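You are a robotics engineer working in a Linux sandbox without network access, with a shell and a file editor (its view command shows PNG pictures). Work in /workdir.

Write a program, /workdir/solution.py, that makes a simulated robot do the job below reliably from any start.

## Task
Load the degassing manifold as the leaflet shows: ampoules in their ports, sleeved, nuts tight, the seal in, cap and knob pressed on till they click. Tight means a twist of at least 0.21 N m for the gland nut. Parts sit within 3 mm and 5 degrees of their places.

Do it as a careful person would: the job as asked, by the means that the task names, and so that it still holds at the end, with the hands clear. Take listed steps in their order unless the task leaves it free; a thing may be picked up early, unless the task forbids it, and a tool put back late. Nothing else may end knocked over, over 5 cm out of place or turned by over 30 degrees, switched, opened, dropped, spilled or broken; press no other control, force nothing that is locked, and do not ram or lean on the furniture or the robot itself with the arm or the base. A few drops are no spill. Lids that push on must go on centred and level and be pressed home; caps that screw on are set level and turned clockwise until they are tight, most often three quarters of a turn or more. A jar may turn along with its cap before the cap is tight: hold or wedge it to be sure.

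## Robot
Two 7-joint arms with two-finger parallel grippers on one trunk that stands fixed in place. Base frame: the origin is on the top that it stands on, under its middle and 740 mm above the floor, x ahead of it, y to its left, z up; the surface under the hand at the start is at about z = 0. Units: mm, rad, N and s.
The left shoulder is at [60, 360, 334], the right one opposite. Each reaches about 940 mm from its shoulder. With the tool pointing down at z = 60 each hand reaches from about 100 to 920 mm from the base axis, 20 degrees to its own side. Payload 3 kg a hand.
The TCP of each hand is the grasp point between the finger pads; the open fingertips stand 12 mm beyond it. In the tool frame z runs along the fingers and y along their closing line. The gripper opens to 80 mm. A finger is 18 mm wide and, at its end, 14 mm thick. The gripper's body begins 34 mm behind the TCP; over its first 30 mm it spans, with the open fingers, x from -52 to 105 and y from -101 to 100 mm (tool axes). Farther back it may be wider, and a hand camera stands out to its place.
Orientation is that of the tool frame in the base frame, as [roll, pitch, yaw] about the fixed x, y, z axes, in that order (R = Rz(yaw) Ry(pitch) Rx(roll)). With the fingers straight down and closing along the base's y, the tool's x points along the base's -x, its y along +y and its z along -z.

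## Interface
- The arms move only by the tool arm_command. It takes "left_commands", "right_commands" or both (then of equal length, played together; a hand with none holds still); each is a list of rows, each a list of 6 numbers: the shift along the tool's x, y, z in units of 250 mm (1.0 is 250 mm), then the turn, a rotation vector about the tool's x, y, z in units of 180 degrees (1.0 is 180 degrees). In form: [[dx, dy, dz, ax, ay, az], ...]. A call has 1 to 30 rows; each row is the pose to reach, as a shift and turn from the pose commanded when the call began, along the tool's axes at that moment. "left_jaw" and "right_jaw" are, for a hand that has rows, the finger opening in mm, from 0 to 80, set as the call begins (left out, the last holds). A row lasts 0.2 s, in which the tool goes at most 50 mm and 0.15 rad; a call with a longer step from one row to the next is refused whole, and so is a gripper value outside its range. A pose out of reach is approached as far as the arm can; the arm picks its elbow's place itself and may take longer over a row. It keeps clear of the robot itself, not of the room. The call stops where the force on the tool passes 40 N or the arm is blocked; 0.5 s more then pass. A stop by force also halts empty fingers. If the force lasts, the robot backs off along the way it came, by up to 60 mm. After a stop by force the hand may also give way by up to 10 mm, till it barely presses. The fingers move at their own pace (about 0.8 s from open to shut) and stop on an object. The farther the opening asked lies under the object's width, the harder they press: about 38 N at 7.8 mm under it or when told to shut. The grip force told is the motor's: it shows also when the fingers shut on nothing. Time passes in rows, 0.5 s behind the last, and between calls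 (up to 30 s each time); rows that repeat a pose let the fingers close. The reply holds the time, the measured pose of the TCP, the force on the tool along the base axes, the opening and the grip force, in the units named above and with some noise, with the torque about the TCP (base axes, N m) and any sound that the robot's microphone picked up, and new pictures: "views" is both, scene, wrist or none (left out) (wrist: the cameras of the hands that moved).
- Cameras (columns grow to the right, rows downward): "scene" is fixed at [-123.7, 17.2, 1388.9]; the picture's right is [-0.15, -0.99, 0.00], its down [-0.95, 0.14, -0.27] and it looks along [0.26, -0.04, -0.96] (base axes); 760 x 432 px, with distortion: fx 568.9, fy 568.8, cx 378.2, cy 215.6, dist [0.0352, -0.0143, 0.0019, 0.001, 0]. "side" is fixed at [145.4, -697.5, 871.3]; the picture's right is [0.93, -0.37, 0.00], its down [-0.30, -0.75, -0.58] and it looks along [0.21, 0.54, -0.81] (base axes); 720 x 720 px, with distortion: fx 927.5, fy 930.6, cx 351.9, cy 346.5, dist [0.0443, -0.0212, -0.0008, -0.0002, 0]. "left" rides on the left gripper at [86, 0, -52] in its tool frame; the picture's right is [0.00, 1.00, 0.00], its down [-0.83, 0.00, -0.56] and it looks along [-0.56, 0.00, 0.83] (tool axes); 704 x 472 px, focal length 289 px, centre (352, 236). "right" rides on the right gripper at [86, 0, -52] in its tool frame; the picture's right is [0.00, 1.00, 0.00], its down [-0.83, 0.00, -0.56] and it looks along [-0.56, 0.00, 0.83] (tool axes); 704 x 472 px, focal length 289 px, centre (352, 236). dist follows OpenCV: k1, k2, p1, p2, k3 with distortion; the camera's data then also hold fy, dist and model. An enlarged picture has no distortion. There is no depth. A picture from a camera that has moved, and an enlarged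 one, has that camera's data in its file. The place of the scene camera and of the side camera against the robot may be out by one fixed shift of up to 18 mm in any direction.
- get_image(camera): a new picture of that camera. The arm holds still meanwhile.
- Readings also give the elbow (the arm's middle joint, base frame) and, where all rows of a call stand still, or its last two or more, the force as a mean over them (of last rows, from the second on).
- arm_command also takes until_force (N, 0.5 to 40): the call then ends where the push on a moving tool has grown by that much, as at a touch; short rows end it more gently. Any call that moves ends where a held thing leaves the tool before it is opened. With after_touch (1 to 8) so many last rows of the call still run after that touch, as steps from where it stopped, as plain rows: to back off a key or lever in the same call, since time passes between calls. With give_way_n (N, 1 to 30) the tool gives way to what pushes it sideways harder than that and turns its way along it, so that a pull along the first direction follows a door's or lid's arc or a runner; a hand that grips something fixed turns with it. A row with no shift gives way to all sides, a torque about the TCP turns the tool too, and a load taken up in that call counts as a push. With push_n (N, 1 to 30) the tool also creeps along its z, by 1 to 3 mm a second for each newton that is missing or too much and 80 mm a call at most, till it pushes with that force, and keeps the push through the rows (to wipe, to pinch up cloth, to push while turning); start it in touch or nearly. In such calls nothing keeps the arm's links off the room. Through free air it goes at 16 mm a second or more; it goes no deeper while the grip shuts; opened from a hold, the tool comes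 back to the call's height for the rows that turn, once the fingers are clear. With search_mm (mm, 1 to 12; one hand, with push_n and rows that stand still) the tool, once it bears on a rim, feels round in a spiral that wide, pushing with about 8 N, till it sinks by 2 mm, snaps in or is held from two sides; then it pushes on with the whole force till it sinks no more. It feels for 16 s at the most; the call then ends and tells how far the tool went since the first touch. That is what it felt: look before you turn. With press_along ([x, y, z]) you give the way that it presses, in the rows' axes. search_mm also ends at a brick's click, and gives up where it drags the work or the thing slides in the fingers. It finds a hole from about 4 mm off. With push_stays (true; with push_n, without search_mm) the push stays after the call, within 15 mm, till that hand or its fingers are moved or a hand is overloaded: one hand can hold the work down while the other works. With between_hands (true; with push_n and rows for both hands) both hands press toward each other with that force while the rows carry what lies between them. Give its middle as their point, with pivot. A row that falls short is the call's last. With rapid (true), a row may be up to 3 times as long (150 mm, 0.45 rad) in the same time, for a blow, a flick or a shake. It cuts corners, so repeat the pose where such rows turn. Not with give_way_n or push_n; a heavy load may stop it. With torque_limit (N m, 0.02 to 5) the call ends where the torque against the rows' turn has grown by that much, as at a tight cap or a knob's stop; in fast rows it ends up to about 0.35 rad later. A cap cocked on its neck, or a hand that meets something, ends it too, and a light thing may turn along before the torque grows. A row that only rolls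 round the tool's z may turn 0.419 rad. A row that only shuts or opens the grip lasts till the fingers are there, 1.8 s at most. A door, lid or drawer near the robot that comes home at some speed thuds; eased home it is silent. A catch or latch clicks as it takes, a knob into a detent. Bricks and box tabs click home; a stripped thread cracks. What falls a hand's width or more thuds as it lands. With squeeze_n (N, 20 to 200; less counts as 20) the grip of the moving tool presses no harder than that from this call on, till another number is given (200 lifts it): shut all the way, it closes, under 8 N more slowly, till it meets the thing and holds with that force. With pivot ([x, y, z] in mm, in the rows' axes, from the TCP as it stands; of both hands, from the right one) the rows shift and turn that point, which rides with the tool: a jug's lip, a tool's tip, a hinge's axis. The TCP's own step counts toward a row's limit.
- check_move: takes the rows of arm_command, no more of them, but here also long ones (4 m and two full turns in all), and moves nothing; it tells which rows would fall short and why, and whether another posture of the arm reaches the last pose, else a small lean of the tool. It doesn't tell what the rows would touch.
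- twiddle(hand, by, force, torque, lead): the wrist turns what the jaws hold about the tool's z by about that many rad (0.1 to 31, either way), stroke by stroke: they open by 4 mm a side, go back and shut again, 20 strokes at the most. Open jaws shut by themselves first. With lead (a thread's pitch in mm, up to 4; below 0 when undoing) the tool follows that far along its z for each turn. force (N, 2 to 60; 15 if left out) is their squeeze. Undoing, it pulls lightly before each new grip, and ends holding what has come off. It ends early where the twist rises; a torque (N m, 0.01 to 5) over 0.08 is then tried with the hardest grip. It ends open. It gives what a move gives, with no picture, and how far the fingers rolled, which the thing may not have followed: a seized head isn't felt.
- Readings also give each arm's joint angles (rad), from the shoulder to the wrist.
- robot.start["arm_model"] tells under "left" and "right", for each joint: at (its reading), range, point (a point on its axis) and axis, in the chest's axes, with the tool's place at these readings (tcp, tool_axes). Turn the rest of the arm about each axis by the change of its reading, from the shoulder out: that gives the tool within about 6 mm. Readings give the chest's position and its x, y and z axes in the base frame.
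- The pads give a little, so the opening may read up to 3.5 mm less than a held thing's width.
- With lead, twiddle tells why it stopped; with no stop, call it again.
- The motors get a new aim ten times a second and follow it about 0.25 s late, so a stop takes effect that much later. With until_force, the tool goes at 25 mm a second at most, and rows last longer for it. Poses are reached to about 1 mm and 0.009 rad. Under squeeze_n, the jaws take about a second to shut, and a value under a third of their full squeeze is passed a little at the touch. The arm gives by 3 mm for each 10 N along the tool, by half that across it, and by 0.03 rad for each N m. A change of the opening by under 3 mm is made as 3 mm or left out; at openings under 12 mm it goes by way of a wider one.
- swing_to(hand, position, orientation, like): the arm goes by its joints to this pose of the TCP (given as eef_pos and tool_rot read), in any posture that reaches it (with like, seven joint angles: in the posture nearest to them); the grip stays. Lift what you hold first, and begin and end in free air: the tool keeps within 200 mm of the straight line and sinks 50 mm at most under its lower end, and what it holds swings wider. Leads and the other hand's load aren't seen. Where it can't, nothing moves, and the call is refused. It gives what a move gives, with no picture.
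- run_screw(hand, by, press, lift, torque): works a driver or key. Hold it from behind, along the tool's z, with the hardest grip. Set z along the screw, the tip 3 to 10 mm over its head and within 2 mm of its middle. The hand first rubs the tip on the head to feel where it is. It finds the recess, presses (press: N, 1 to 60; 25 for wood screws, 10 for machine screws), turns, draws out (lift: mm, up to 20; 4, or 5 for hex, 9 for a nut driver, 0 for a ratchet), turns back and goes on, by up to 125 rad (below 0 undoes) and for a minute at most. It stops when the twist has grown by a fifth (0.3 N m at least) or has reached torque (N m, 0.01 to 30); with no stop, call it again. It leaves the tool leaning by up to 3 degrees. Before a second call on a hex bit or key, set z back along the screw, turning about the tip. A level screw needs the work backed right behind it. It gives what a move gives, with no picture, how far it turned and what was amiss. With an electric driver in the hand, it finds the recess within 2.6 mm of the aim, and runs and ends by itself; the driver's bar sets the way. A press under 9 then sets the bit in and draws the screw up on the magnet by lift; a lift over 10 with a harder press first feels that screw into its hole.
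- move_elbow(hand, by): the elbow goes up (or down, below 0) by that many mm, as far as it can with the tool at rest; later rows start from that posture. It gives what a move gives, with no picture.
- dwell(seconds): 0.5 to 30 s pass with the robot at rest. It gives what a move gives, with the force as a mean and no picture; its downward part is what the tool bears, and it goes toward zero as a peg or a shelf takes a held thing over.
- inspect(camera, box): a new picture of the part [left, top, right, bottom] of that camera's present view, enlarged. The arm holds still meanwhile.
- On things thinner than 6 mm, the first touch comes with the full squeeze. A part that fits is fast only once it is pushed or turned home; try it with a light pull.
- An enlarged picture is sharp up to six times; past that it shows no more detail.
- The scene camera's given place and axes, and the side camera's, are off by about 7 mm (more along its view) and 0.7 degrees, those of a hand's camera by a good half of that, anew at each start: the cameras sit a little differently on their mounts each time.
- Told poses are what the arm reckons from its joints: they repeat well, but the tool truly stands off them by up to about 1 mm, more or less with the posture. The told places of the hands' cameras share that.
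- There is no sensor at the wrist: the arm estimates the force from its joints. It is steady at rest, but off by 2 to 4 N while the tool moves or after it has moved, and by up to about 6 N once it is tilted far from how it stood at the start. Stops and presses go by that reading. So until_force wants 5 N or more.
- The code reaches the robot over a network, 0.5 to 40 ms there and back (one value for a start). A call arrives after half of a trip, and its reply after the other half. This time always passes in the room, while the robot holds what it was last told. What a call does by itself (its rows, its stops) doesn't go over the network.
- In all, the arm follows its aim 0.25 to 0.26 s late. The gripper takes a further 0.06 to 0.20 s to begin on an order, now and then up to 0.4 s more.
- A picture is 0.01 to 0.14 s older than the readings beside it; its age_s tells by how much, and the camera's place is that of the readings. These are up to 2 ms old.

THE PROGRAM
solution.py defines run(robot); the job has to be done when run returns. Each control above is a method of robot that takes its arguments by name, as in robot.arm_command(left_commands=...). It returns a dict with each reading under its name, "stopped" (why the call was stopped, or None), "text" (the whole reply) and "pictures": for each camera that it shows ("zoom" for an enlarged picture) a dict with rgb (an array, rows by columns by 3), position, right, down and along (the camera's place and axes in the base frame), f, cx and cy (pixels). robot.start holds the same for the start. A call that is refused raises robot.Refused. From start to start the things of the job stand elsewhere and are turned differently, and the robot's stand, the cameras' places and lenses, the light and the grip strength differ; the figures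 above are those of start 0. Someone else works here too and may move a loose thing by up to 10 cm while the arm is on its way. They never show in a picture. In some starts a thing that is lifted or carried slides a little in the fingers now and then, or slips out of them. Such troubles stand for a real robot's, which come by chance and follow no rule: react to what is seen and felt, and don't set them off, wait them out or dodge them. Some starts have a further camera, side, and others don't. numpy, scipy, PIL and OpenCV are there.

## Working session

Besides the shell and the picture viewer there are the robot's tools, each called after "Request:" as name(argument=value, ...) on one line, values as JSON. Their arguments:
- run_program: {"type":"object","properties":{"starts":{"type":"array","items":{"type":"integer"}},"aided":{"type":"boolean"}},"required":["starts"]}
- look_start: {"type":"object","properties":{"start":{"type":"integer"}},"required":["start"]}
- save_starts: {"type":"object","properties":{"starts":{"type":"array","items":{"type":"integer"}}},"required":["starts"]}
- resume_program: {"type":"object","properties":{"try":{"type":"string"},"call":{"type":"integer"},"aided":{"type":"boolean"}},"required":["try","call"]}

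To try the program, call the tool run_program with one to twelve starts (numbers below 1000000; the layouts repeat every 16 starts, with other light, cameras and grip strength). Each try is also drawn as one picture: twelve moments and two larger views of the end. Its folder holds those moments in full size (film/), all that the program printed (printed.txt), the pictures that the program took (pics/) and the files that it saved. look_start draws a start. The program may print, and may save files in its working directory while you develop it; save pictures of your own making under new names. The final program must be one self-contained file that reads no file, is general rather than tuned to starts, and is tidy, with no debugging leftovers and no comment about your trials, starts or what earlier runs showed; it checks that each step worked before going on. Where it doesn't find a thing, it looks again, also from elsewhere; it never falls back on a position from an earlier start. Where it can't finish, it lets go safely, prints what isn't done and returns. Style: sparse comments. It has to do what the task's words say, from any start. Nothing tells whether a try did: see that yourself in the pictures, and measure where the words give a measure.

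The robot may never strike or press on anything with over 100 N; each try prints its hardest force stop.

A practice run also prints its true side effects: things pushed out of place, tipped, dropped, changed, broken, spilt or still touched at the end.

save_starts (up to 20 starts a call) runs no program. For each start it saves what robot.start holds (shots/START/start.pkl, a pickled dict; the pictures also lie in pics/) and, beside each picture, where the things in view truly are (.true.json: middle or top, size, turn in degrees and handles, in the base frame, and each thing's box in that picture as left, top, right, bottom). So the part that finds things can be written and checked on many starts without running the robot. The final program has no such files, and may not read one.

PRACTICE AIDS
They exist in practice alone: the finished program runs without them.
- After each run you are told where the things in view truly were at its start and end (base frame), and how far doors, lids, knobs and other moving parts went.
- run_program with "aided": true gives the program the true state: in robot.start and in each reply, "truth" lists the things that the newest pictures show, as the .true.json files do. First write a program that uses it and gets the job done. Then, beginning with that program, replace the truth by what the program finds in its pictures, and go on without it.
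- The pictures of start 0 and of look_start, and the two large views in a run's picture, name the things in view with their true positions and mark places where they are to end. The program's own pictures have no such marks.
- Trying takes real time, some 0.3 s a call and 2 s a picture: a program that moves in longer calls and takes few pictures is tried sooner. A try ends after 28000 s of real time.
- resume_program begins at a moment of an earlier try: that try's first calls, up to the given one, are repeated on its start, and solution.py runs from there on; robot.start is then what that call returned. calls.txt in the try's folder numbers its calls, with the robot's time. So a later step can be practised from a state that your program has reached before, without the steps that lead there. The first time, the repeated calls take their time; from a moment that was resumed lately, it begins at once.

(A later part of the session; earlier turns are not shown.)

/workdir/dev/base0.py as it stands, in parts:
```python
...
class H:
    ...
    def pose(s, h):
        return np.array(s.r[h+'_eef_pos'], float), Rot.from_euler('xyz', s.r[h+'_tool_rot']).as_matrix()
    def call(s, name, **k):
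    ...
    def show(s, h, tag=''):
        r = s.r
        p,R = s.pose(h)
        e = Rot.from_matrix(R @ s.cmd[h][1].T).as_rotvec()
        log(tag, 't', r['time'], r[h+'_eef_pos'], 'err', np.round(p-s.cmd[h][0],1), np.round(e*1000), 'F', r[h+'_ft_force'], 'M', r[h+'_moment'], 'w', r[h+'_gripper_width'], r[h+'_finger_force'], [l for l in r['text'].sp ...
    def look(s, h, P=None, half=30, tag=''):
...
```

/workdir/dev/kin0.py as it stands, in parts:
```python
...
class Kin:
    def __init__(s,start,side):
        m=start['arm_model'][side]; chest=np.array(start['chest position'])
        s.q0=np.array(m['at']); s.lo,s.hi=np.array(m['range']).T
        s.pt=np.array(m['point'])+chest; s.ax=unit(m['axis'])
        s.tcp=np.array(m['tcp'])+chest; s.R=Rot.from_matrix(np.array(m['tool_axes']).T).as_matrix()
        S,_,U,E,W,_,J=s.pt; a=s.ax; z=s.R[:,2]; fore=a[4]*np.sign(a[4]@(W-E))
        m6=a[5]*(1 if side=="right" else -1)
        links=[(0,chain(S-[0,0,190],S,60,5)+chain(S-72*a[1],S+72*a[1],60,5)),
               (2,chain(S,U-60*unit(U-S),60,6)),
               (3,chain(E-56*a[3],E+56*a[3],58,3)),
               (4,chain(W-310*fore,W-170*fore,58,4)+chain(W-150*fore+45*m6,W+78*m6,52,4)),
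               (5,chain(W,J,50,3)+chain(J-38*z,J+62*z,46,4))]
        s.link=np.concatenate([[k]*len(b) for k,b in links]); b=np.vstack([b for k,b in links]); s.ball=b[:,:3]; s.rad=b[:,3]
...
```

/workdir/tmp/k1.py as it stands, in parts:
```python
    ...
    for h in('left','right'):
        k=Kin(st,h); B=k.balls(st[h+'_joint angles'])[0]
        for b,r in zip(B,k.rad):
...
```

View /workdir/tmp/a.png

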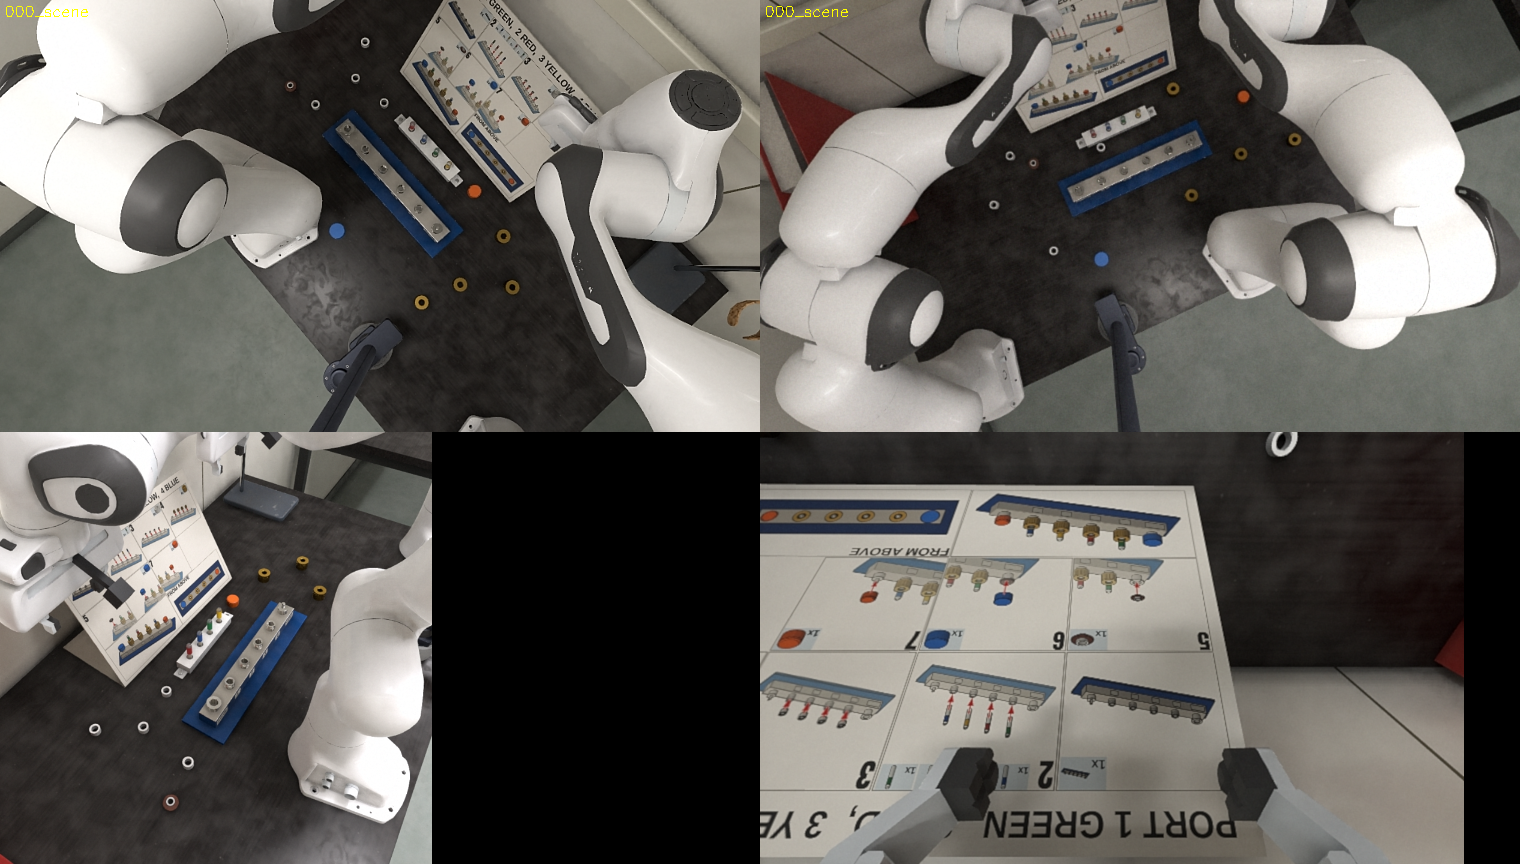

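```bash
mkdir -p /workdir/src; cd /workdir; cat > src/a_head.py <<'E'
"""Loads the degassing manifold as its leaflet shows, guided by the two hand cameras."""
from collections import namedtuple
from dataclasses import dataclass
from itertools import permutations

import cv2
import numpy as np
from scipy.optimize import least_squares
from scipy.sparse.csgraph import dijkstra
from scipy.spatial.transform import Rotation

# Sizes in mm. grip: TCP over the part's foot; entry and seat: its foot as it meets its place and when home.
Kind = namedtuple("Kind", "radius height grip squeeze entry seat push")
KINDS = {
    "ampoule": Kind(6, 64, 50, 20, 54, 38, 7),
    "sleeve": Kind(10, 12, 16.5, 20, 102, 54, 7),
    "nut": Kind(15, 23, 22, 30, 102, 51.5, 7),
    "seal": Kind(14, 12, 16.5, 25, 58, 54, 12),
    "cap": Kind(18, 20, 19, 60, 66, 49, 22),
    "knob": Kind(15, 18, 18, 60, 66, 54, 24),
}
# Places along the manifold, from its middle.
PORTS = (93, 31, -31, -93)
GAUGE, VENT = 155, -155
LEAFLET_COLOURS = ("green", "red", "yellow", "blue")
UP = np.array([0.0, 0.0, 1.0])


class Mishap(Exception):
    """A step did not work and may be tried again."""


@dataclass(eq=False)
class Part:
    kind: str
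    foot: np.ndarray
    colour: str = None


def unit(v):
    return v / np.linalg.norm(v, axis=-1, keepdims=True)


def wrap(angle):
    return (angle + np.pi) % (2 * np.pi) - np.pi


def spin(rotvec):
    return Rotation.from_rotvec(rotvec).as_matrix()


def tool_axes(yaw, lean=0.0):
    """Fingers down; at yaw 0 the camera is on the robot's side, and a positive lean raises it."""
    return spin(np.multiply.outer(yaw, UP)) @ np.diag([-1.0, 1, -1]) @ spin([0, lean, 0])


def grid(*axes):
    return np.stack(np.meshgrid(*axes, indexing="ij"), -1).reshape(-1, len(axes)).astype(float)


def placed(points, pose):
    """Points of a thing that stands at pose (x, y, yaw), in the base frame."""
    return np.asarray(points, float) @ spin(pose[2] * UP).T + [pose[0], pose[1], 0]


def ring(radius, z, y=0.0, count=36):
    angle = np.arange(count) * 2 * np.pi / count
    return np.c_[radius * np.cos(angle), y + radius * np.sin(angle), np.full(count, z)]


E
cat > src/b_arm.py <<'E'
# Upright solid: a rectangle widened by radius; slope leans its front face back.
Prism = namedtuple("Prism", "x y top radius half_x half_y yaw slope", defaults=(0, 0, 0, 0))


def gap(prisms, points, radii=0.0):
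    """Least distance of each set of points (or balls) from the prisms, counted up to 40 mm."""
    radii = np.broadcast_to(radii, points.shape[:-1])
    least = np.full(points.shape[:-1], 40.0)
    for b in prisms:
        dx, dy, z = points[..., 0] - b.x, points[..., 1] - b.y, points[..., 2]
        reach = radii + b.radius + np.hypot(b.half_x, b.half_y) + 40
        near = (z - radii < b.top + 40) & (abs(dx) < reach) & (abs(dy) < reach)
        dx, dy, z = dx[near], dy[near], z[near]
        u, v = dx * np.cos(b.yaw) + dy * np.sin(b.yaw), dy * np.cos(b.yaw) - dx * np.sin(b.yaw)
        u = np.maximum(u - b.half_x, (b.slope * z - u - b.half_x) / np.hypot(1, b.slope))
        side = np.hypot(np.maximum(u, 0), np.maximum(abs(v) - b.half_y, 0)) - b.radius
        distance = np.hypot(np.maximum(side, 0), np.maximum(z - b.top, 0))
        inside = np.minimum(np.maximum(side, z - b.top), 0)
        least[near] = np.minimum(least[near], distance + inside - radii[near])
    return least.min(-1)


def hand_points(opening):
    """Points on the gripper's outside, in the tool frame."""
    half = opening / 2
    return np.vstack([
        grid([-22, -11, 0, 11, 22], np.linspace(-102, 102, 18), [-34]),
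        grid([-32, 32], np.linspace(-102, 102, 9), [-62, -105]),
        grid([-52, -30], [-16, 0, 16], [-42, -76]),
        grid([-13, 0, 13], [-14, 0, 14], [-13, 13]) @ spin([0, -0.6, 0]).T + [88, 0, -56],
        grid([45, 60], [0], [-70]),
        grid([-9, 0, 9], [-half - 14, -half, half, half + 14], [12, 2, -8]),
        grid([-11, 11], [-half - 26, half + 26], [-24]),
    ])


def balls(a, b, radius, count):
    return np.c_[np.linspace(a, b, count), np.full(count, radius)]


class Arm:
    """One arm's kinematics and shape, and what it was last told."""

    def __init__(self, start, side):
        model, chest = start["arm_model"][side], np.array(start["chest position"])
        self.side, self.sign = side, 1 if side == "left" else -1
        self.zero = np.array(model["at"])
        self.low, self.high = np.array(model["range"]).T
        self.points, self.axes = model["point"] + chest, unit(np.array(model["axis"]))
        self.tcp = model["tcp"] + chest
        self.tool = Rotation.from_matrix(np.transpose(model["tool_axes"])).as_matrix()
        self.shoulder, _, upper, elbow, wrist, _, flange = self.points
        s, a, z = self.shoulder, self.axes, self.tool[:, 2]
        fore, plate = a[4] * np.sign(a[4] @ (wrist - elbow)), -self.sign * a[5]
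        hand = np.vstack([balls([0, -70, -70], [0, 70, -70], 42, 5), [[88, 0, -56, 22], [0, 0, -10, 30]]])
        hand[:, :3] = hand[:, :3] @ self.tool.T + self.tcp
        links = [
            (0, balls(s - 72 * a[1], s + 72 * a[1], 60, 5)),
            (2, balls(s, upper - 60 * unit(upper - s), 60, 6)),
            (3, balls(elbow - 56 * a[3], elbow + 56 * a[3], 58, 3)),
            (4, balls(wrist - 310 * fore, wrist - 170 * fore, 58, 4)),
            (4, balls(wrist - 150 * fore + 45 * plate, wrist + 78 * plate, 52, 4)),
            (5, balls(wrist, flange, 50, 3)),
            (5, balls(flange - 38 * z, flange + 62 * z, 46, 4)),
            (6, hand),
        ]
        self.link = np.concatenate([[k] * len(b) for k, b in links])
        self.centres, self.radii = np.hsplit(np.vstack([b for _, b in links]), [3])
        self.radii = self.radii[:, 0]
        self.read(start)
        self.aim = self.pose
        self.mount = np.zeros(6)
        self.held = None

    def read(self, reply):
        value = lambda name: np.array(reply[f"{self.side}_{name}"], float)
        self.q, self.width = value("joint angles"), float(value("gripper_width"))
        self.pose = value("eef_pos"), Rotation.from_euler("xyz", value("tool_rot")).as_matrix()
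        self.force = value("ft_force")

    def frames(self, q):
        turn, shift, turns, shifts = np.eye(3), np.zeros(3), [], []
        for axis, point, angle in zip(self.axes, self.points, (q - self.zero).T):
            k, angle = np.cross(np.eye(3), axis), angle[:, None, None]
            joint = np.eye(3) + np.sin(angle) * k + (1 - np.cos(angle)) * (k @ k)
            shift = shift + (turn @ (point - joint @ point)[..., None])[..., 0]
            turn = turn @ joint
            turns.append(turn)
            shifts.append(shift)
        return np.stack(turns, 1), np.stack(shifts, 1)

    def forward(self, q):
        turns, shifts = self.frames(q)
        return turns[:, 6] @ self.tcp + shifts[:, 6], turns[:, 6] @ self.tool

    def shape(self, q):
        turns, shifts = self.frames(q)
        return (turns[:, self.link] @ self.centres[..., None])[..., 0] + shifts[:, self.link]

    def solve(self, position, axes, q, rounds):
        """Postures for the given tool poses, from the postures q, and which of them were found."""
        middle = (self.low + self.high) / 2
        for _ in range(rounds):
            turns, shifts = self.frames(q)
            tcp = turns[:, 6] @ self.tcp + shifts[:, 6]
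            twist = Rotation.from_matrix(axes @ (turns[:, 6] @ self.tool).transpose(0, 2, 1)).as_rotvec()
            error = np.c_[(position - tcp) / 300, twist]
            about = (turns @ self.axes[..., None])[..., 0]
            pivots = (turns @ self.points[..., None])[..., 0] + shifts
            jacobian = np.concatenate([np.cross(about, tcp[:, None] - pivots) / 300, about], 2)
            normal = jacobian.transpose(0, 2, 1) @ jacobian + 3e-4 * np.eye(6)
            step = (jacobian @ np.linalg.solve(normal, error[..., None]))[..., 0]
            q = middle + wrap(q + step / np.maximum(1, abs(step).max(1, keepdims=True) / 0.4) - middle)
            q[:, 3] = np.maximum(q[:, 3], 0.52)
        return q, abs(error).max(1) < 2e-3

    def seeds(self, position, axes, unusual):
        """Starting postures for each tool pose: the plain one, or many with the elbow and wrist turned."""
        if unusual:
            q = np.random.default_rng(0).uniform([-1.7, -0.3, 0, 1.5, -3, -0.5, 0], [1.7, 1.3, 1, 2.9, 3, 2, 0], (40, 7))
            q[:, 2] = -q[:, 0] * (0.5 + q[:, 2] / 2)
        else:
            q = np.array([[-0.7 * turn, 0.3, turn, 2, 0, 0.8, 0] for turn in (0, -0.5, 0.5)])
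        index = np.repeat(np.arange(len(axes)), len(q))
        q = np.tile(q, (len(axes), 1))
        out = position[index] - self.shoulder
        q[:, 0] += self.axes[0, 2] * np.arctan2(out[:, 1], out[:, 0])
        rest = self.forward(q)[1].transpose(0, 2, 1) @ axes[index]
        roll = np.arctan2(rest[:, 1, 0] - rest[:, 0, 1], rest[:, 0, 0] + rest[:, 1, 1])
        q[:, 6] = roll * np.sign(self.axes[6] @ self.tool[:, 2])
        return index, q

    def freedom(self, q):
        return np.minimum(q - self.low, self.high - q).min(-1)


Plan = namedtuple("Plan", "cost arm q position axes")


class Planner:
    """Chooses postures and ways that keep the arms off the bench's things and each other."""

    TRAVEL_MARGIN, WORK_MARGIN = 12, 2

    def __init__(self, arms):
        self.arms = arms
        self.trunk = [Prism(0, 0, 60, 52), Prism(-15, 0, 130, 50), Prism(-40, 0, 2000, 45)]
        for arm in arms:
            x, y, _ = arm.shoulder
            self.trunk += [Prism(x, y, 125, 107), Prism(x, y, 280, 86)]

    def hand_room(self, position, axes, points, things, margin):
        points = points @ axes.transpose(0, 2, 1) + position[:, None]
        over_bench = points[..., 2].min(1) - (margin - 1)
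        return np.minimum.reduce([gap(things, points) - margin, gap(self.trunk, points) + 1, over_bench])

    def arm_room(self, arm, q, things):
        def apart(a, mine, b, theirs):
            distance = np.linalg.norm(a[:, :, None] - b[:, None], axis=-1) - mine[:, None] - theirs
            return distance.min((1, 2))

        other = next(a for a in self.arms if a is not arm)
        centres, link, radii = arm.shape(q), arm.link, arm.radii
        outer, hand, inner = (link >= 3) & (link < 6), link == 6, link < 3
        return np.minimum.reduce([
            gap(things, centres[:, outer], radii[outer]) - 12,
            gap(self.trunk, centres[:, outer], radii[outer]),
            (centres[:, outer, 2] - radii[outer]).min(1) - 15,
            apart(centres[:, link > 0], radii[link > 0], other.shape(other.q[None]), other.radii) - 22,
            apart(centres[:, link > 4], radii[link > 4], centres[:, inner], radii[inner]) - 15,
            apart(centres[:, hand], radii[hand], centres[:, link == 4][:, :5], radii[link == 4][:5]) - 5,
        ])

    def options(self, arm, path, axes, points, things, spared=(), unusual=False):
        """Plans, best first, for a straight path (positions by orientation) that starts in free air.

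        Along the path the hand may come close to the things, and the spared ones don't count."""
        others = [b for b in things if b not in spared]
        room = self.hand_room(path[0], axes, points, things, self.TRAVEL_MARGIN)
        for position in path[1:]:
            room = np.minimum(room, self.hand_room(position, axes, points, others, self.WORK_MARGIN))
        path, axes, room = path[:, room > 0], axes[room > 0], room[room > 0]
        if not len(axes):
            return []
        index, q = arm.seeds(path[0], axes, unusual)
        first, cost = q, 0.15 * np.maximum(0, 10 - room[index])
        for step, position in enumerate(path):
            q, found = arm.solve(position[index], axes[index], q, 8 if step else 30)
            first = first if step else q
            keep = found & (arm.freedom(q) > 0.07)
            if not keep.any():
                return []
            index, q, first, cost = index[keep], q[keep], first[keep], cost[keep]
            slack = self.arm_room(arm, q, things)
            strain = 6 * np.maximum(0, 0.45 - arm.freedom(q)) + 3 * np.maximum(0, 0.9 - q[:, 3])
            cost = cost + (strain + 0.06 * np.maximum(0, 20 - slack)) / len(path) + np.where(slack > 0, 0, np.inf)
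        cost += 0.3 * abs(first - arm.q).max(1) + 0.4 * abs(first[:, [2, 4]]).sum(1) + 0.1 * abs(first[:, 6] + 0.8)
        return [Plan(cost[i], arm, first[i], path[0, index[i]], axes[index[i]])
                for i in np.argsort(cost) if np.isfinite(cost[i])]

    def room(self, arm, q, points, things, margin):
        return np.minimum(self.hand_room(*arm.forward(q), points, things, margin), self.arm_room(arm, q, things))

    def stops(self, arm, goal):
        """Postures that a way from the present one to goal may lead through."""
        between = np.linspace(arm.q, goal, 5)
        position, axes = arm.forward(between)
        position[1:4] = np.linspace(position[0], position[4], 5)[1:4]
        inward = unit((arm.shoulder - position) * [1, 1, 0])
        stops = [arm.solve(position + lift * UP + pull * inward, axes, between, 15)[0]
                 for lift in (0, 50, 130, 260) for pull in (-120, 0, 120)]
        hubs = grid([arm.q[0], goal[0], -0.3], [-0.5, 0], [0], [2.3], [0], [1.2], [arm.q[6], goal[6]])
        scatter = np.repeat(between, 8, 0) + np.random.default_rng(0).normal(0, 0.35, (40, 7))
        stops = np.vstack(stops + [hubs, scatter])
        return stops[arm.freedom(stops) > 0.08]

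    def way(self, arm, goal, points, things, refused):
        """The postures to swing through, ending with goal."""
        def clear(a, b):
            if any(abs(np.r_[a, b] - pair).max() < 0.1 for pair in refused):
                return False
            q = np.linspace(a, b, int(abs(b - a).max() / 0.03) + 3)
            tcp = arm.forward(q)[0]
            if np.linalg.norm(tcp - np.linspace(tcp[0], tcp[-1], len(q)), axis=1).max() > 170:
                return False
            if tcp[:, 2].min() < min(tcp[0, 2], tcp[-1, 2]) - 40:
                return False
            room = self.room(arm, q, points, things, self.TRAVEL_MARGIN)
            from_ends = np.minimum(abs(q - a).max(1), abs(q - b).max(1))
            return (room >= np.minimum(0, min(room[0], room[-1], 0) - 1 + 30 * from_ends)).all()

        if clear(arm.q, goal):
            return [goal]
        stops = self.stops(arm, goal)
        nodes = np.vstack([arm.q, goal, stops[self.room(arm, stops, points, things, self.TRAVEL_MARGIN) > 5]])
        change = abs(nodes[:, None] - nodes)
        time = 1 + change.max(2) + 0.3 * change.sum(2)
        checked = set()
        for _ in range(400):
            before = dijkstra(time, indices=0, return_predecessors=True)[1]
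            if before[1] < 0:
                break
            route = [1]
            while route[0]:
                route.insert(0, before[route[0]])
            for leg in zip(route, route[1:]):
                if leg not in checked and not clear(*nodes[list(leg)]):
                    time[leg] = 0
                    break
                checked.add(leg)
            else:
                return list(nodes[route[1:]])
        raise Mishap("there is no clear way for the arm")


E
```

```text
(no output)
```

```bash
cd /workdir; python3 - <<'E'
s=open('src/b_arm.py').read()
s=s.replace('''            from_ends = np.minimum(abs(q - a).max(1), abs(q - b).max(1))
            return (room >= np.minimum(0, min(room[0], room[-1], 0) - 1 + 30 * from_ends)).all()
''','''            tight_ends = [min(room[i], 0) - 1 + 30 * abs(q - q[i]).max(1) for i in (0, -1)]
            return (room >= np.minimum(0, np.minimum(*tight_ends))).all()
''')
open('src/b_arm.py','w').write(s)
E
cat > src/c_view.py <<'E'
class View:
    """A hand camera's picture, and where it was taken from."""

    def __init__(self, picture, arm):
        self.rgb = np.asarray(picture["rgb"], np.float32)
        self.f, self.centre = picture["f"], np.array([picture["cx"], picture["cy"]]) - 0.5
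        self.told_position = np.array(picture["position"], float)
        self.told_axes = Rotation.from_matrix([picture["right"], picture["down"], picture["along"]]).as_matrix()
        self.tool = arm.pose
        self.correct(arm.mount)

    def correct(self, mount):
        """Takes in the camera's error on its mount: a shift and a turn in its own axes."""
        self.position = self.told_position + mount[:3] @ self.told_axes
        self.axes = spin(mount[3:]).T @ self.told_axes

    def depth(self, points):
        return (points - self.position) @ self.axes[2]

    def project(self, points):
        local = (points - self.position) @ self.axes.T
        return self.f * local[..., :2] / np.maximum(local[..., 2:], 1) + self.centre


E
cat > src/e_rig.py <<'E'
class Rig:
    """The robot's moves and pictures, among the things known to stand on the bench."""

    YAWS = np.arange(24) * np.pi / 12

    def __init__(self, robot):
        self.robot = robot
        self.arms = [Arm(robot.start, side) for side in ("left", "right")]
        self.planner = Planner(self.arms)
        self.bench = Bench()
        self.shunned = []
        self.working = None

    def call(self, name, **arguments):
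        reply = getattr(self.robot, name)(**arguments)
        for arm in self.arms:
            arm.read(reply)
        return reply

    def look(self, arm, points=None):
        """A picture from the hand, enlarged on the given points."""
        if points is None:
            return View(self.robot.get_image(camera=arm.side)["pictures"][arm.side], arm)
        sample = self.robot.start["pictures"][arm.side]
        size = np.array(np.shape(sample["rgb"])[1::-1])
        tcp, axes = arm.pose
        local = ((points - tcp) @ axes - CAMERA_PLACE) @ CAMERA_AXES.T
        pixels = np.clip(sample["f"] * local[:, :2] / np.maximum(local[:, 2:], 1) + size / 2, 0, size)
        low, high = pixels.min(0), pixels.max(0)
        half = size / 2 * np.clip(((high - low) / size).max(), 0.2, 1)
        middle = np.clip((low + high) / 2, half, size - half)
        box = [int(round(v)) for v in (*(middle - half), *(middle + half))]
        return View(self.robot.inspect(camera=arm.side, box=box)["pictures"]["zoom"], arm)

    def play(self, arm, rows, end, **options):
        """Runs rows that lead to the pose end. Only a touch that was asked for may stop them."""
        reply = self.call("arm_command", **{f"{arm.side}_commands": np.array(rows).tolist()}, **options)
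        short = "out of reach" in reply["text"]
        guided = any(name in options for name in ("until_force", "torque_limit", "push_n"))
        arm.aim = arm.pose if reply["stopped"] or short or "push_n" in options else end
        self.check_grip(arm)
        if short or (reply["stopped"] and not guided):
            self.shunned.append(arm.q)
            raise Mishap(f"the {arm.side} arm was held up")
        return reply

    def slide(self, arm, position, axes=None, step=30, rest=0, **options):
        start, start_axes = arm.aim
        axes = start_axes if axes is None else axes
        shift, turn = (position - start) @ start_axes, Rotation.from_matrix(start_axes.T @ axes).as_rotvec()
        count = int(np.clip(np.ceil(max(np.linalg.norm(shift) / step, np.linalg.norm(turn) / 0.12)), 1, 30 - rest))
        share = np.minimum(np.arange(1, count + rest + 1) / count, 1)
        return self.play(arm, np.outer(share, np.r_[shift / 250, turn / np.pi]), (position, axes), **options)

    def roll(self, arm, angle, step=0.41, rest=0, **options):
        """Turns the tool about its own axis; with the fingers down, a positive angle is clockwise."""
        count = max(1, int(np.ceil(abs(angle) / step)))
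        share = np.minimum(np.arange(1, count + rest + 1) / count, 1)
        end = arm.aim[0], arm.aim[1] @ spin(angle * UP)
        return self.play(arm, np.outer(share, [0, 0, 0, 0, 0, angle / np.pi]), end, **options)

    def jaws(self, arm, opening, **options):
        arm.held = None
        return self.play(arm, np.zeros((1, 6)), arm.aim, **{f"{arm.side}_jaw": float(opening)}, **options)

    def grip(self, arm, kind, squeeze):
        """Shuts the fingers and tells whether they hold something as wide as that kind of part."""
        self.jaws(arm, 0, squeeze_n=squeeze)
        for _ in range(3):
            before = arm.width
            self.play(arm, np.zeros((1, 6)), arm.aim)
            if abs(arm.width - before) < 0.8:
                break
        return -3.5 < arm.width - 2 * KINDS[kind].radius < 2

    def check_grip(self, arm):
        if arm.held and arm.width < 2 * KINDS[arm.held.kind].radius - 5:
            arm.held = None
            raise Mishap("the part slipped out of the fingers")

    def outline(self, arm, opening=None):
        """Points on the hand and on what it holds."""
        points = hand_points(arm.width if opening is None else opening)
        if not arm.held:
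            return points
        kind = KINDS[arm.held.kind]
        body = np.vstack([ring(kind.radius, z, count=10) for z in (0, kind.height / 2)])
        return np.vstack([points, body @ arm.held_axes.T + arm.held_foot])

    def plans(self, arm, ends, axes, points, spared=(), unusual=False):
        """Plans for a straight move between two positions, each given once or for each orientation."""
        first, last = (np.broadcast_to(end, (len(axes), 3)) for end in ends)
        path = np.linspace(first, last, 1 + int(np.ceil(np.linalg.norm(last - first, axis=1).max() / 30)))
        plans = self.planner.options(arm, path, axes, points, self.bench.things(), spared, unusual)
        return [p for p in plans if all(abs(p.q - q).max() > 0.6 for q in self.shunned)]

    def travel(self, plan):
        arm, refused = plan.arm, []
        if self.working not in (None, arm):
            self.park(self.working)
        self.working = arm
        while len(refused) < 5:
            try:
                for q in self.planner.way(arm, plan.q, self.outline(arm), self.bench.things(), refused):
                    leg = np.r_[arm.q, q]
                    pose = (plan.position, plan.axes) if q is plan.q else [v[0] for v in arm.forward(q[None])]
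                    self.swing(arm, pose, q)
                return
            except self.robot.Refused:
                refused.append(leg)
        self.shunned.append(plan.q)
        raise Mishap(f"the {arm.side} arm cannot get there")

    def swing(self, arm, pose, q):
        orientation = Rotation.from_matrix(pose[1]).as_euler("xyz")
        reply = self.call("swing_to", hand=arm.side, position=pose[0].tolist(), orientation=orientation.tolist(),
                          like=q.tolist())
        arm.aim = arm.pose if reply["stopped"] else tuple(pose)
        self.check_grip(arm)
        if reply["stopped"]:
            raise Mishap(f"the {arm.side} arm was held up")

    def park(self, arm):
        position, axes = np.array([[370.0, 330 * arm.sign, 550]]), tool_axes(np.zeros(1))
        q = arm.solve(position, axes, arm.seeds(position, axes, False)[1][:1], 30)[0]
        self.working = arm
        self.travel(Plan(0, arm, q[0], position[0], axes[0]))
        self.working = None

    def roll_range(self, arm, opening, spared=()):
        """How far the tool can turn back and on about its axis where it stands."""
        position, axes = arm.aim
        things = self.bench.things()
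        others = [b for b in things if b not in spared]
        limits = []
        for step in (-0.1, 0.1):
            turned = axes @ spin(np.outer(np.arange(1, 56) * step, UP))
            q = arm.q + np.outer(np.arange(1, 56) * step * np.sign(arm.axes[6] @ arm.tool[:, 2]), np.eye(7)[6])
            room = self.planner.hand_room(np.tile(position, (55, 1)), turned, hand_points(opening), others, 1)
            free = (room > 0) & (self.planner.arm_room(arm, q, things) > -3)
            free &= np.minimum(q[:, 6] - arm.low[6], arm.high[6] - q[:, 6]) > 0.5
            free[:np.argmax(free[:8])] = True
            limits.append(step * np.argmin(np.r_[free, False]))
        return limits


E
cat > src/d_bench.py <<'E'
class Bench:
    """What is known of the things on the bench."""

    def __init__(self):
        self.manifold = self.rack = self.leaflet = None
        self.loose, self.fitted = [], []

    def place(self, along, z=0.0):
        return placed([0, along, z], self.manifold)

    def prism(self, part):
        kind = KINDS[part.kind]
        return Prism(part.foot[0], part.foot[1], part.foot[2] + kind.height, kind.radius)

    def at(self, along):
        """The solids that stand at one place of the manifold."""
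        x, y, _ = self.place(along)
        top, radius = {GAUGE: (58, 15), VENT: (66, 12)}.get(along, (54, 11))
        return [Prism(x, y, top, radius)] + [self.prism(p) for p in self.fitted if np.hypot(*(p.foot[:2] - [x, y])) < 20]

    def things(self):
        if self.manifold is None:
            return [Prism(650, 0, 330, 0, 400, 900)]
        x, y, yaw = self.manifold
        things = [Prism(x, y, 10, 0, 50, 200, yaw), Prism(x, y, 38, 0, 20, 180, yaw),
                  Prism(*self.rack[:2], 26, 0, 16, 82, self.rack[2]), Prism(*self.rack[:2], 8, 0, 14, 102, self.rack[2]),
                  Prism(*placed([96, 0, 0], self.leaflet)[:2], 275, 0, 106, 220, self.leaflet[2], 0.5)]
        # The room beside and behind the work is not looked at, so the arms stay out of it.
        things += [Prism(x + 500, y + side * 720, 420, 0, 400, 200) for side in (-1, 1)]
        things += [Prism(0, side * (max(side * y + 720, 520) + 200), 2000, 0, 2000, 200) for side in (-1, 1)]
        things += [Prism(x + 580, y, 2000, 0, 200, 2000)]
        return things + [b for along in (*PORTS, GAUGE, VENT) for b in self.at(along)] + [self.prism(p) for p in self.loose]


E
sed -i 's/^UP = np.array.*/&\nCAMERA_PLACE = np.array([86.0, 0, -52])\nCAMERA_AXES = np.array([[0, 1, 0], [-0.827, 0, -0.562], [-0.562, 0, 0.827]])/' src/a_head.py
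cat > src/f_job.py <<'E'
class Job(Rig):
    HOVER = 55

    def do(self):
        self.survey()
        steps = [("ampoule", along, colour) for along, colour in zip(PORTS, LEAFLET_COLOURS)]
        steps += [(kind, along, None) for kind in ("sleeve", "nut") for along in PORTS]
        steps += [("seal", GAUGE, None), ("cap", GAUGE, None), ("knob", VENT, None)]
        for step in steps:
            self.load(*step)
        self.park(self.working)

    def hover(self, arm, points, yaws=None, lean=0.0):
        """Takes the hand to whichever of the points is easiest."""
        yaws = self.YAWS if yaws is None else yaws
        axes = np.tile(tool_axes(np.asarray(yaws, float), lean), (len(points), 1, 1))
        positions = np.repeat(points, len(yaws), 0)
        plans = self.plans(arm, (positions, positions), axes, self.outline(arm))
        if not plans:
            raise Mishap("there is no place to look from")
        self.travel(plans[0])
        self.slide(arm, arm.aim[0], rest=1)

    def survey(self):
        for arm in self.arms:
            self.slide(arm, np.r_[arm.aim[0][:2], 410], step=45)
        views = []
        for arm in self.arms:
            self.hover(arm, [[330, 200 * arm.sign, 420]], [0], 0.4)
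            views.append(self.look(arm))
        self.find_fixtures(views)
        for arm in self.arms[::-1]:
            self.calibrate(arm)
            x, y, _ = self.bench.manifold
            self.hover(arm, grid([x - 20, x + 20, x + 60], y + arm.sign * np.array([100, 170]), [340]), [0], 0.35)
            for near, far in ((20, x + 30), (x - 30, x + 280)):
                self.find_parts(self.look(arm, grid([near, far], y + arm.sign * np.array([-40, 470]), [0])))

    def calibrate(self, arm):
        self.hover(arm, [self.bench.place(along, 150) for along in np.linspace(-120, 120, 7)])
        back, on = self.roll_range(arm, arm.width)
        views = []
        for angle in (back, (on - back) / 2, (on - back) / 2):
            self.roll(arm, angle, rest=2)
            views.append(self.look(arm))
        self.fit_mount(arm, views)

    def opening(self, kind):
        return 2 * KINDS[kind].radius + 16

    def pick_plans(self, arm, part, lean=0.0, unusual=False):
        axes = tool_axes(self.YAWS, lean)
        grasp = self.grasp_point(part, axes)
        return self.plans(arm, (grasp - self.HOVER * axes[:, :, 2], grasp), axes, hand_points(self.opening(part.kind)),
                          [self.bench.prism(part)], unusual)

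    def grasp_point(self, part, axes):
        """Where the TCP goes; a leaning hand goes as low as its body and fingertips allow."""
        kind = KINDS[part.kind]
        lowest = -(hand_points(0) @ axes.transpose(0, 2, 1))[..., 2].min(1)
        return part.foot + np.outer(np.where(axes[:, 2, 2] < -0.99, kind.grip, lowest + 2), UP)

    def place_plans(self, arm, name, along, unusual=False):
        kind = KINDS[name]
        seat = self.bench.place(along, kind.seat + kind.grip)
        above = self.bench.place(along, kind.entry + kind.grip + 26)
        points = hand_points(2 * kind.radius + 10)
        return self.plans(arm, (above, seat), tool_axes(self.YAWS), points, self.bench.at(along), unusual)

    def placers(self, name, along):
        """The arms that can put that kind of part in that place, and at what cost."""
        for unusual in (False, True):
            plans = {arm: self.place_plans(arm, name, along, unusual) for arm in self.arms}
            costs = {arm: found[0].cost for arm, found in plans.items() if found}
            if costs:
                return costs
        raise Mishap("neither arm reaches its place")

    def load(self, name, along, colour):
        for attempt in range(6):
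            try:
                arm = self.fetch(name, colour, self.placers(name, along))
                self.insert(arm, along)
                return
            except Mishap as problem:
                self.note("MISHAP", name, along, problem)
                self.recover()
        raise Mishap(f"the {name} would not go in")

    def fetch(self, name, colour, placers):
        """Takes a part upright in one of those arms, after setting it nearer if need be."""
        for _ in range(4):
            parts = [p for p in self.bench.loose if p.kind == name and p.colour == colour]
            if not parts:
                raise Mishap(f"no {name} is in sight")
            choices = [(plan.cost + cost + (arm is not self.working), plan, part) for part in parts
                       for arm, cost in placers.items() for plan in self.pick_plans(arm, part)[:1]]
            if choices:
                _, plan, part = min(choices, key=lambda choice: choice[0])
                if self.pick(plan, part):
                    return plan.arm
            else:
                self.set_nearer(parts[0], placers)
        raise Mishap(f"the {name} could not be taken")

    def set_nearer(self, part, placers):
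        choices = []
        for unusual in (False, True):
            for lean in (0, 0.3, -0.3, 0.6, 0.8, 0.9, 0.96):
                choices += [(plan.cost + 2 * abs(lean), plan, lean) for arm in self.arms
                            for plan in self.pick_plans(arm, part, lean, unusual)[:1]]
                if unusual and choices:
                    break
            if choices:
                break
        else:
            raise Mishap(f"the {part.kind} is out of reach")
        _, plan, lean = min(choices, key=lambda choice: choice[0])
        if self.pick(plan, part):
            self.set_down(plan.arm, lean, placers)

    def set_down(self, arm, lean, takers):
        """Puts the held part on a free spot where one of those arms can take it upright."""
        part = arm.held
        spots = grid(np.arange(120, 561, 20), np.arange(-400, 401, 20), [0])
        spots = spots[gap(self.bench.things(), spots[:, None] + 5 * UP, KINDS[part.kind].radius) > 39]
        strain = lambda a: abs(np.linalg.norm(spots[:, :2] - a.shoulder[:2], axis=1) - 480)
        axes = tool_axes(self.YAWS, lean)
        for spot in spots[np.argsort(strain(arm) + np.min([strain(a) for a in takers], 0))][:40]:
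            there = Part(part.kind, spot, part.colour)
            down = spot - axes @ arm.held_foot
            plans = self.plans(arm, (down + 45 * UP, down + 2 * UP), axes, hand_points(self.opening(part.kind)))
            if plans and any(self.pick_plans(a, there) for a in takers):
                self.travel(plans[0])
                self.slide(arm, arm.aim[0] - 38 * UP)
                self.slide(arm, arm.aim[0] - 10 * UP, step=1.5, until_force=6)
                self.jaws(arm, self.opening(part.kind))
                self.bench.loose.append(there)
                self.slide(arm, arm.aim[0] + 50 * UP)
                return
        raise Mishap("there is no free spot on the bench")

    def pick(self, plan, part):
        """Takes the part, if it still lies where the plan expects it."""
        arm, expected = plan.arm, part.foot.copy()
        self.travel(plan)
        self.jaws(arm, self.opening(part.kind))
        self.locate(self.look(arm), part)
        if part not in self.bench.loose or np.linalg.norm(part.foot - expected) > 6:
            return False
        axes = plan.axes
        grasp = self.grasp_point(part, axes[None])[0]
        above = grasp - self.HOVER * axes[:, 2]
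        self.slide(arm, grasp - 32 * axes[:, 2], axes)
        if self.slide(arm, grasp, step=5, until_force=12)["stopped"] or not self.grip(arm, part.kind, KINDS[part.kind].squeeze):
            self.jaws(arm, self.opening(part.kind))
            self.slide(arm, above)
            return False
        arm.held, arm.held_foot, arm.held_axes = part, (part.foot - arm.pose[0]) @ arm.pose[1], arm.pose[1].T
        self.bench.loose.remove(part)
        if part.kind == "ampoule":
            self.slide(arm, grasp + 28 * UP, step=14)
        self.slide(arm, above, step=20)
        return True

    def insert(self, arm, along):
        part = arm.held
        name, kind = part.kind, KINDS[part.kind]
        plans = self.place_plans(arm, name, along) or self.place_plans(arm, name, along, True)
        if not plans:
            raise Mishap("its place is out of reach")
        self.travel(plans[0])
        self.slide(arm, arm.aim[0], rest=1)
        target = self.bench.place(along)
        region = [ring(kind.radius + 8, z) + arm.aim[0] for z in (kind.height - kind.grip + 6, -kind.grip)]
        view = self.look(arm, np.vstack(region + [ring(26, 45) + target]))
        target = self.sight(view, arm, along)
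        tcp = lambda z: target + z * UP - arm.aim[1] @ arm.held_foot
        self.slide(arm, tcp(kind.entry + 4), step=12, rest=1)
        if kind.entry - kind.seat > 25:
            self.slide(arm, tcp(kind.seat + 8), step=4, until_force=8)
        reply = self.slide(arm, tcp(kind.seat - 1 - 0.3 * kind.push), step=1.5, until_force=kind.push)
        foot = arm.pose[0] + arm.pose[1] @ arm.held_foot
        self.note("seated", name, along, np.round(foot - target, 1), arm.force, reply["stopped"], "snap" in reply["text"])
        if foot[2] > kind.seat + 2:
            raise Mishap("it did not go home")
        if name == "nut":
            self.tighten(arm, along)
        self.jaws(arm, 2 * kind.radius + 10)
        part.foot = target + (47 if name == "nut" else kind.seat) * UP
        self.bench.fitted.append(part)
        self.slide(arm, np.r_[arm.aim[0][:2], max(kind.entry, kind.seat + kind.height) + 35])
        self.slide(arm, arm.aim[0], rest=1)
        self.verify(self.look(arm, np.vstack([ring(28, z) + target for z in (40, 105)])), part)

    def tighten(self, arm, along):
        opening, turned, stops = 2 * KINDS["nut"].radius + 8, 0.0, 0
        arm.held = None
        height = arm.aim[0][2]
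        arm.aim = arm.aim[0], arm.aim[1]
        for stroke in range(60):
            _, on = self.roll_range(arm, opening, self.bench.at(along))
            before = arm.q[6]
            if turned < 16:
                on = min(on, 16.01 - turned)
                reply = self.roll(arm, on)
            else:
                reply = self.roll(arm, min(on, 4.4), step=0.15, torque_limit=0.3)
            turned += abs(arm.q[6] - before)
            self.note("stroke", round(on, 2), round(turned, 2), reply["stopped"], reply[arm.side + "_moment"], arm.force, arm.pose[0])
            stops = stops + 1 if reply["stopped"] else 0
            if stops == 2:
                return
            self.jaws(arm, opening)
            back, on = self.roll_range(arm, opening, self.bench.at(along))
            if on < 1.5 or turned < 16 and on < 16 - turned:
                self.roll(arm, back)
            if not self.grip(arm, "nut", 30 if turned < 16 else 40):
                raise Mishap("the nut was lost")
        raise Mishap("the nut does not come tight")

    def recover(self):
        arm = self.working
        self.slide(arm, arm.aim[0] + 40 * UP)
        if arm.held:
            self.set_down(arm, 0.0, self.arms)
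        self.jaws(arm, 60)
        self.find_parts(self.look(arm))


def run(robot):
    job = Job(robot)
    try:
        job.do()
    except Mishap as problem:
        print("Not done:", problem)
E
cat > dev/aided.py <<'E'


import pickle, time, traceback
OUT = open('out.txt', 'w'); LOG = []
np.set_printoptions(precision=2, suppress=True, linewidth=200)
NAMES = {'ampoule': 'ampoule', 'seal sleeve': 'sleeve', 'gland nut': 'nut', 'port seal': 'seal', 'port cap': 'cap', 'vent knob': 'knob'}
def kind_of(t): return next((v for k, v in NAMES.items() if t['name'].endswith(k)), None)
def things(r):
    t = r.get('truth') or []
    return t['things'] if isinstance(t, dict) else t
class Spy:
    def __init__(s, robot): s.r = robot; s.start = robot.start; s.Refused = robot.Refused; s.n = 0; s.t = 0; s.last = None
    def __getattr__(s, name):
        def f(**k):
            s.n += 1
            try: r = getattr(s.r, name)(**k)
            except s.Refused as e:
                print(s.n, 'REFUSED', name, {a: np.round(b, 2) for a, b in k.items() if a in ('position', 'like')}, e, file=OUT, flush=True); raise
            s.t = r.get('time', s.t); s.last = r
            extra = [l for l in r['text'].split('\n') if l and not l.startswith(('left_', 'right_', 'left joints', 'right joints', 'chest', 'time'))]
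            if name not in ('get_image', 'inspect') and (extra or r['stopped']): print(s.n, s.t, name, r['stopped'], extra, file=OUT, flush=True)
            return r
        return f
class Dev(Job):
    def note(s, *a): print(s.robot.n, s.robot.t, *a, file=OUT, flush=True)
    def look(s, arm, points=None):
        v = super().look(arm, points); v.truth = things(s.robot.last); v.arm = arm
        import sys
        pic = list(s.robot.last['pictures'].values())[0]
        LOG.append(dict(n=s.robot.n, by=sys._getframe(1).f_code.co_name, pic=pic, side=arm.side, pose=arm.pose, q=arm.q, width=arm.width, truth=v.truth,
                        held=arm.held and (arm.held.kind, arm.held.colour, arm.held_foot.copy(), arm.held_axes.copy()), step=getattr(s, 'step', None), manifold=s.bench.manifold))
        return v
    def load(s, *a):
        s.step = a; s.note('== load', *a, 'cpu', round(time.process_time(), 1)); super().load(*a)
    def swing(s, arm, pose, q):
        q0 = arm.q; super().swing(arm, pose, q); s.note('  swing', arm.side, np.round(pose[0]), q, 'off', abs(q - arm.q).max().round(2))
    def find_fixtures(s, views):
        T = [t for v in views for t in v.truth] + things(s.robot.start)
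        A = {t['name']: t['centre'] for t in T if 'ampoule' in t['name']}; A = np.array(list(A.values())); assert len(A) == 4
        b = s.bench; b.rack = np.r_[A.mean(0)[:2], 0]; b.manifold = b.rack - [120, 0, 0]
        L = next(t for t in T if 'leaflet' in t['name']); yaw = np.radians(L['yaw'] + 90)
        b.leaflet = np.r_[placed([-96, 0, 0], [*L['centre'][:2], yaw])[:2], yaw]
    def fit_mount(s, arm, views): pass
    def find_parts(s, view):
        for t in view.truth:
            k = kind_of(t)
            if not k or t['foot_top_z'][0] > 5: continue
            p = Part(k, np.r_[t['centre'][:2], 0.0], t['name'].split()[0] if k == 'ampoule' else None)
            if t['tilt'] > 10: s.note('TIPPED', t); continue
            if all(np.linalg.norm(p.foot - o.foot) > 8 for o in s.bench.loose): s.bench.loose.append(p)
    def locate(s, view, part):
        c = [np.r_[t['centre'][:2], 0.0] for t in view.truth if kind_of(t) == part.kind and np.linalg.norm(t['centre'][:2] - part.foot[:2]) < 15]
        if c: part.foot = c[0]
        else:
            s.note('MOVED', part); s.bench.loose.remove(part); s.find_parts(view)
            s.slide(view.arm, view.arm.aim[0] + 50 * UP, rest=1); s.find_parts(s.look(view.arm))
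    def sight(s, view, arm, along):
        c = [t for t in view.truth if kind_of(t) == arm.held.kind and np.linalg.norm(t['centre'] - arm.pose[0]) < 35]
        if c:
            t = c[0]; foot = (np.array(t['centre']) - KINDS[arm.held.kind].height / 2 * UP - arm.pose[0]) @ arm.pose[1]
            s.note('in hand', foot, 'change', foot - arm.held_foot, 'tilt', t['tilt'], 'w', arm.width)
            if np.linalg.norm(foot - arm.held_foot) > 1.5: arm.held_foot = foot
        else: s.note('no truth in hand')
        return s.bench.place(along)
    def verify(s, view, part):
        s.note('verify', [(t['name'], t['centre'], t['tilt'], t['foot_top_z']) for t in view.truth if kind_of(t) == part.kind and np.linalg.norm(t['centre'][:2] - part.foot[:2]) < 25])
def run(robot):
    job = Dev(Spy(robot))
    try: job.do(); job.note('DONE')
    except Exception as e:
        job.note('FAILED', traceback.format_exc()); print('FAILED', repr(e))
    pickle.dump(LOG, open('log.pkl', 'wb'))
E
cat > dev/build.sh <<'E'
#!/bin/bash
cd /workdir; cat src/[a-z]_*.py > solution.py; [ -n "$1" ] && cat dev/$1.py >> solution.py; python3 -m py_compile solution.py; wc -l solution.py
E
chmod +x dev/build.sh; dev/build.sh aided
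```

```text
839 solution.py
```

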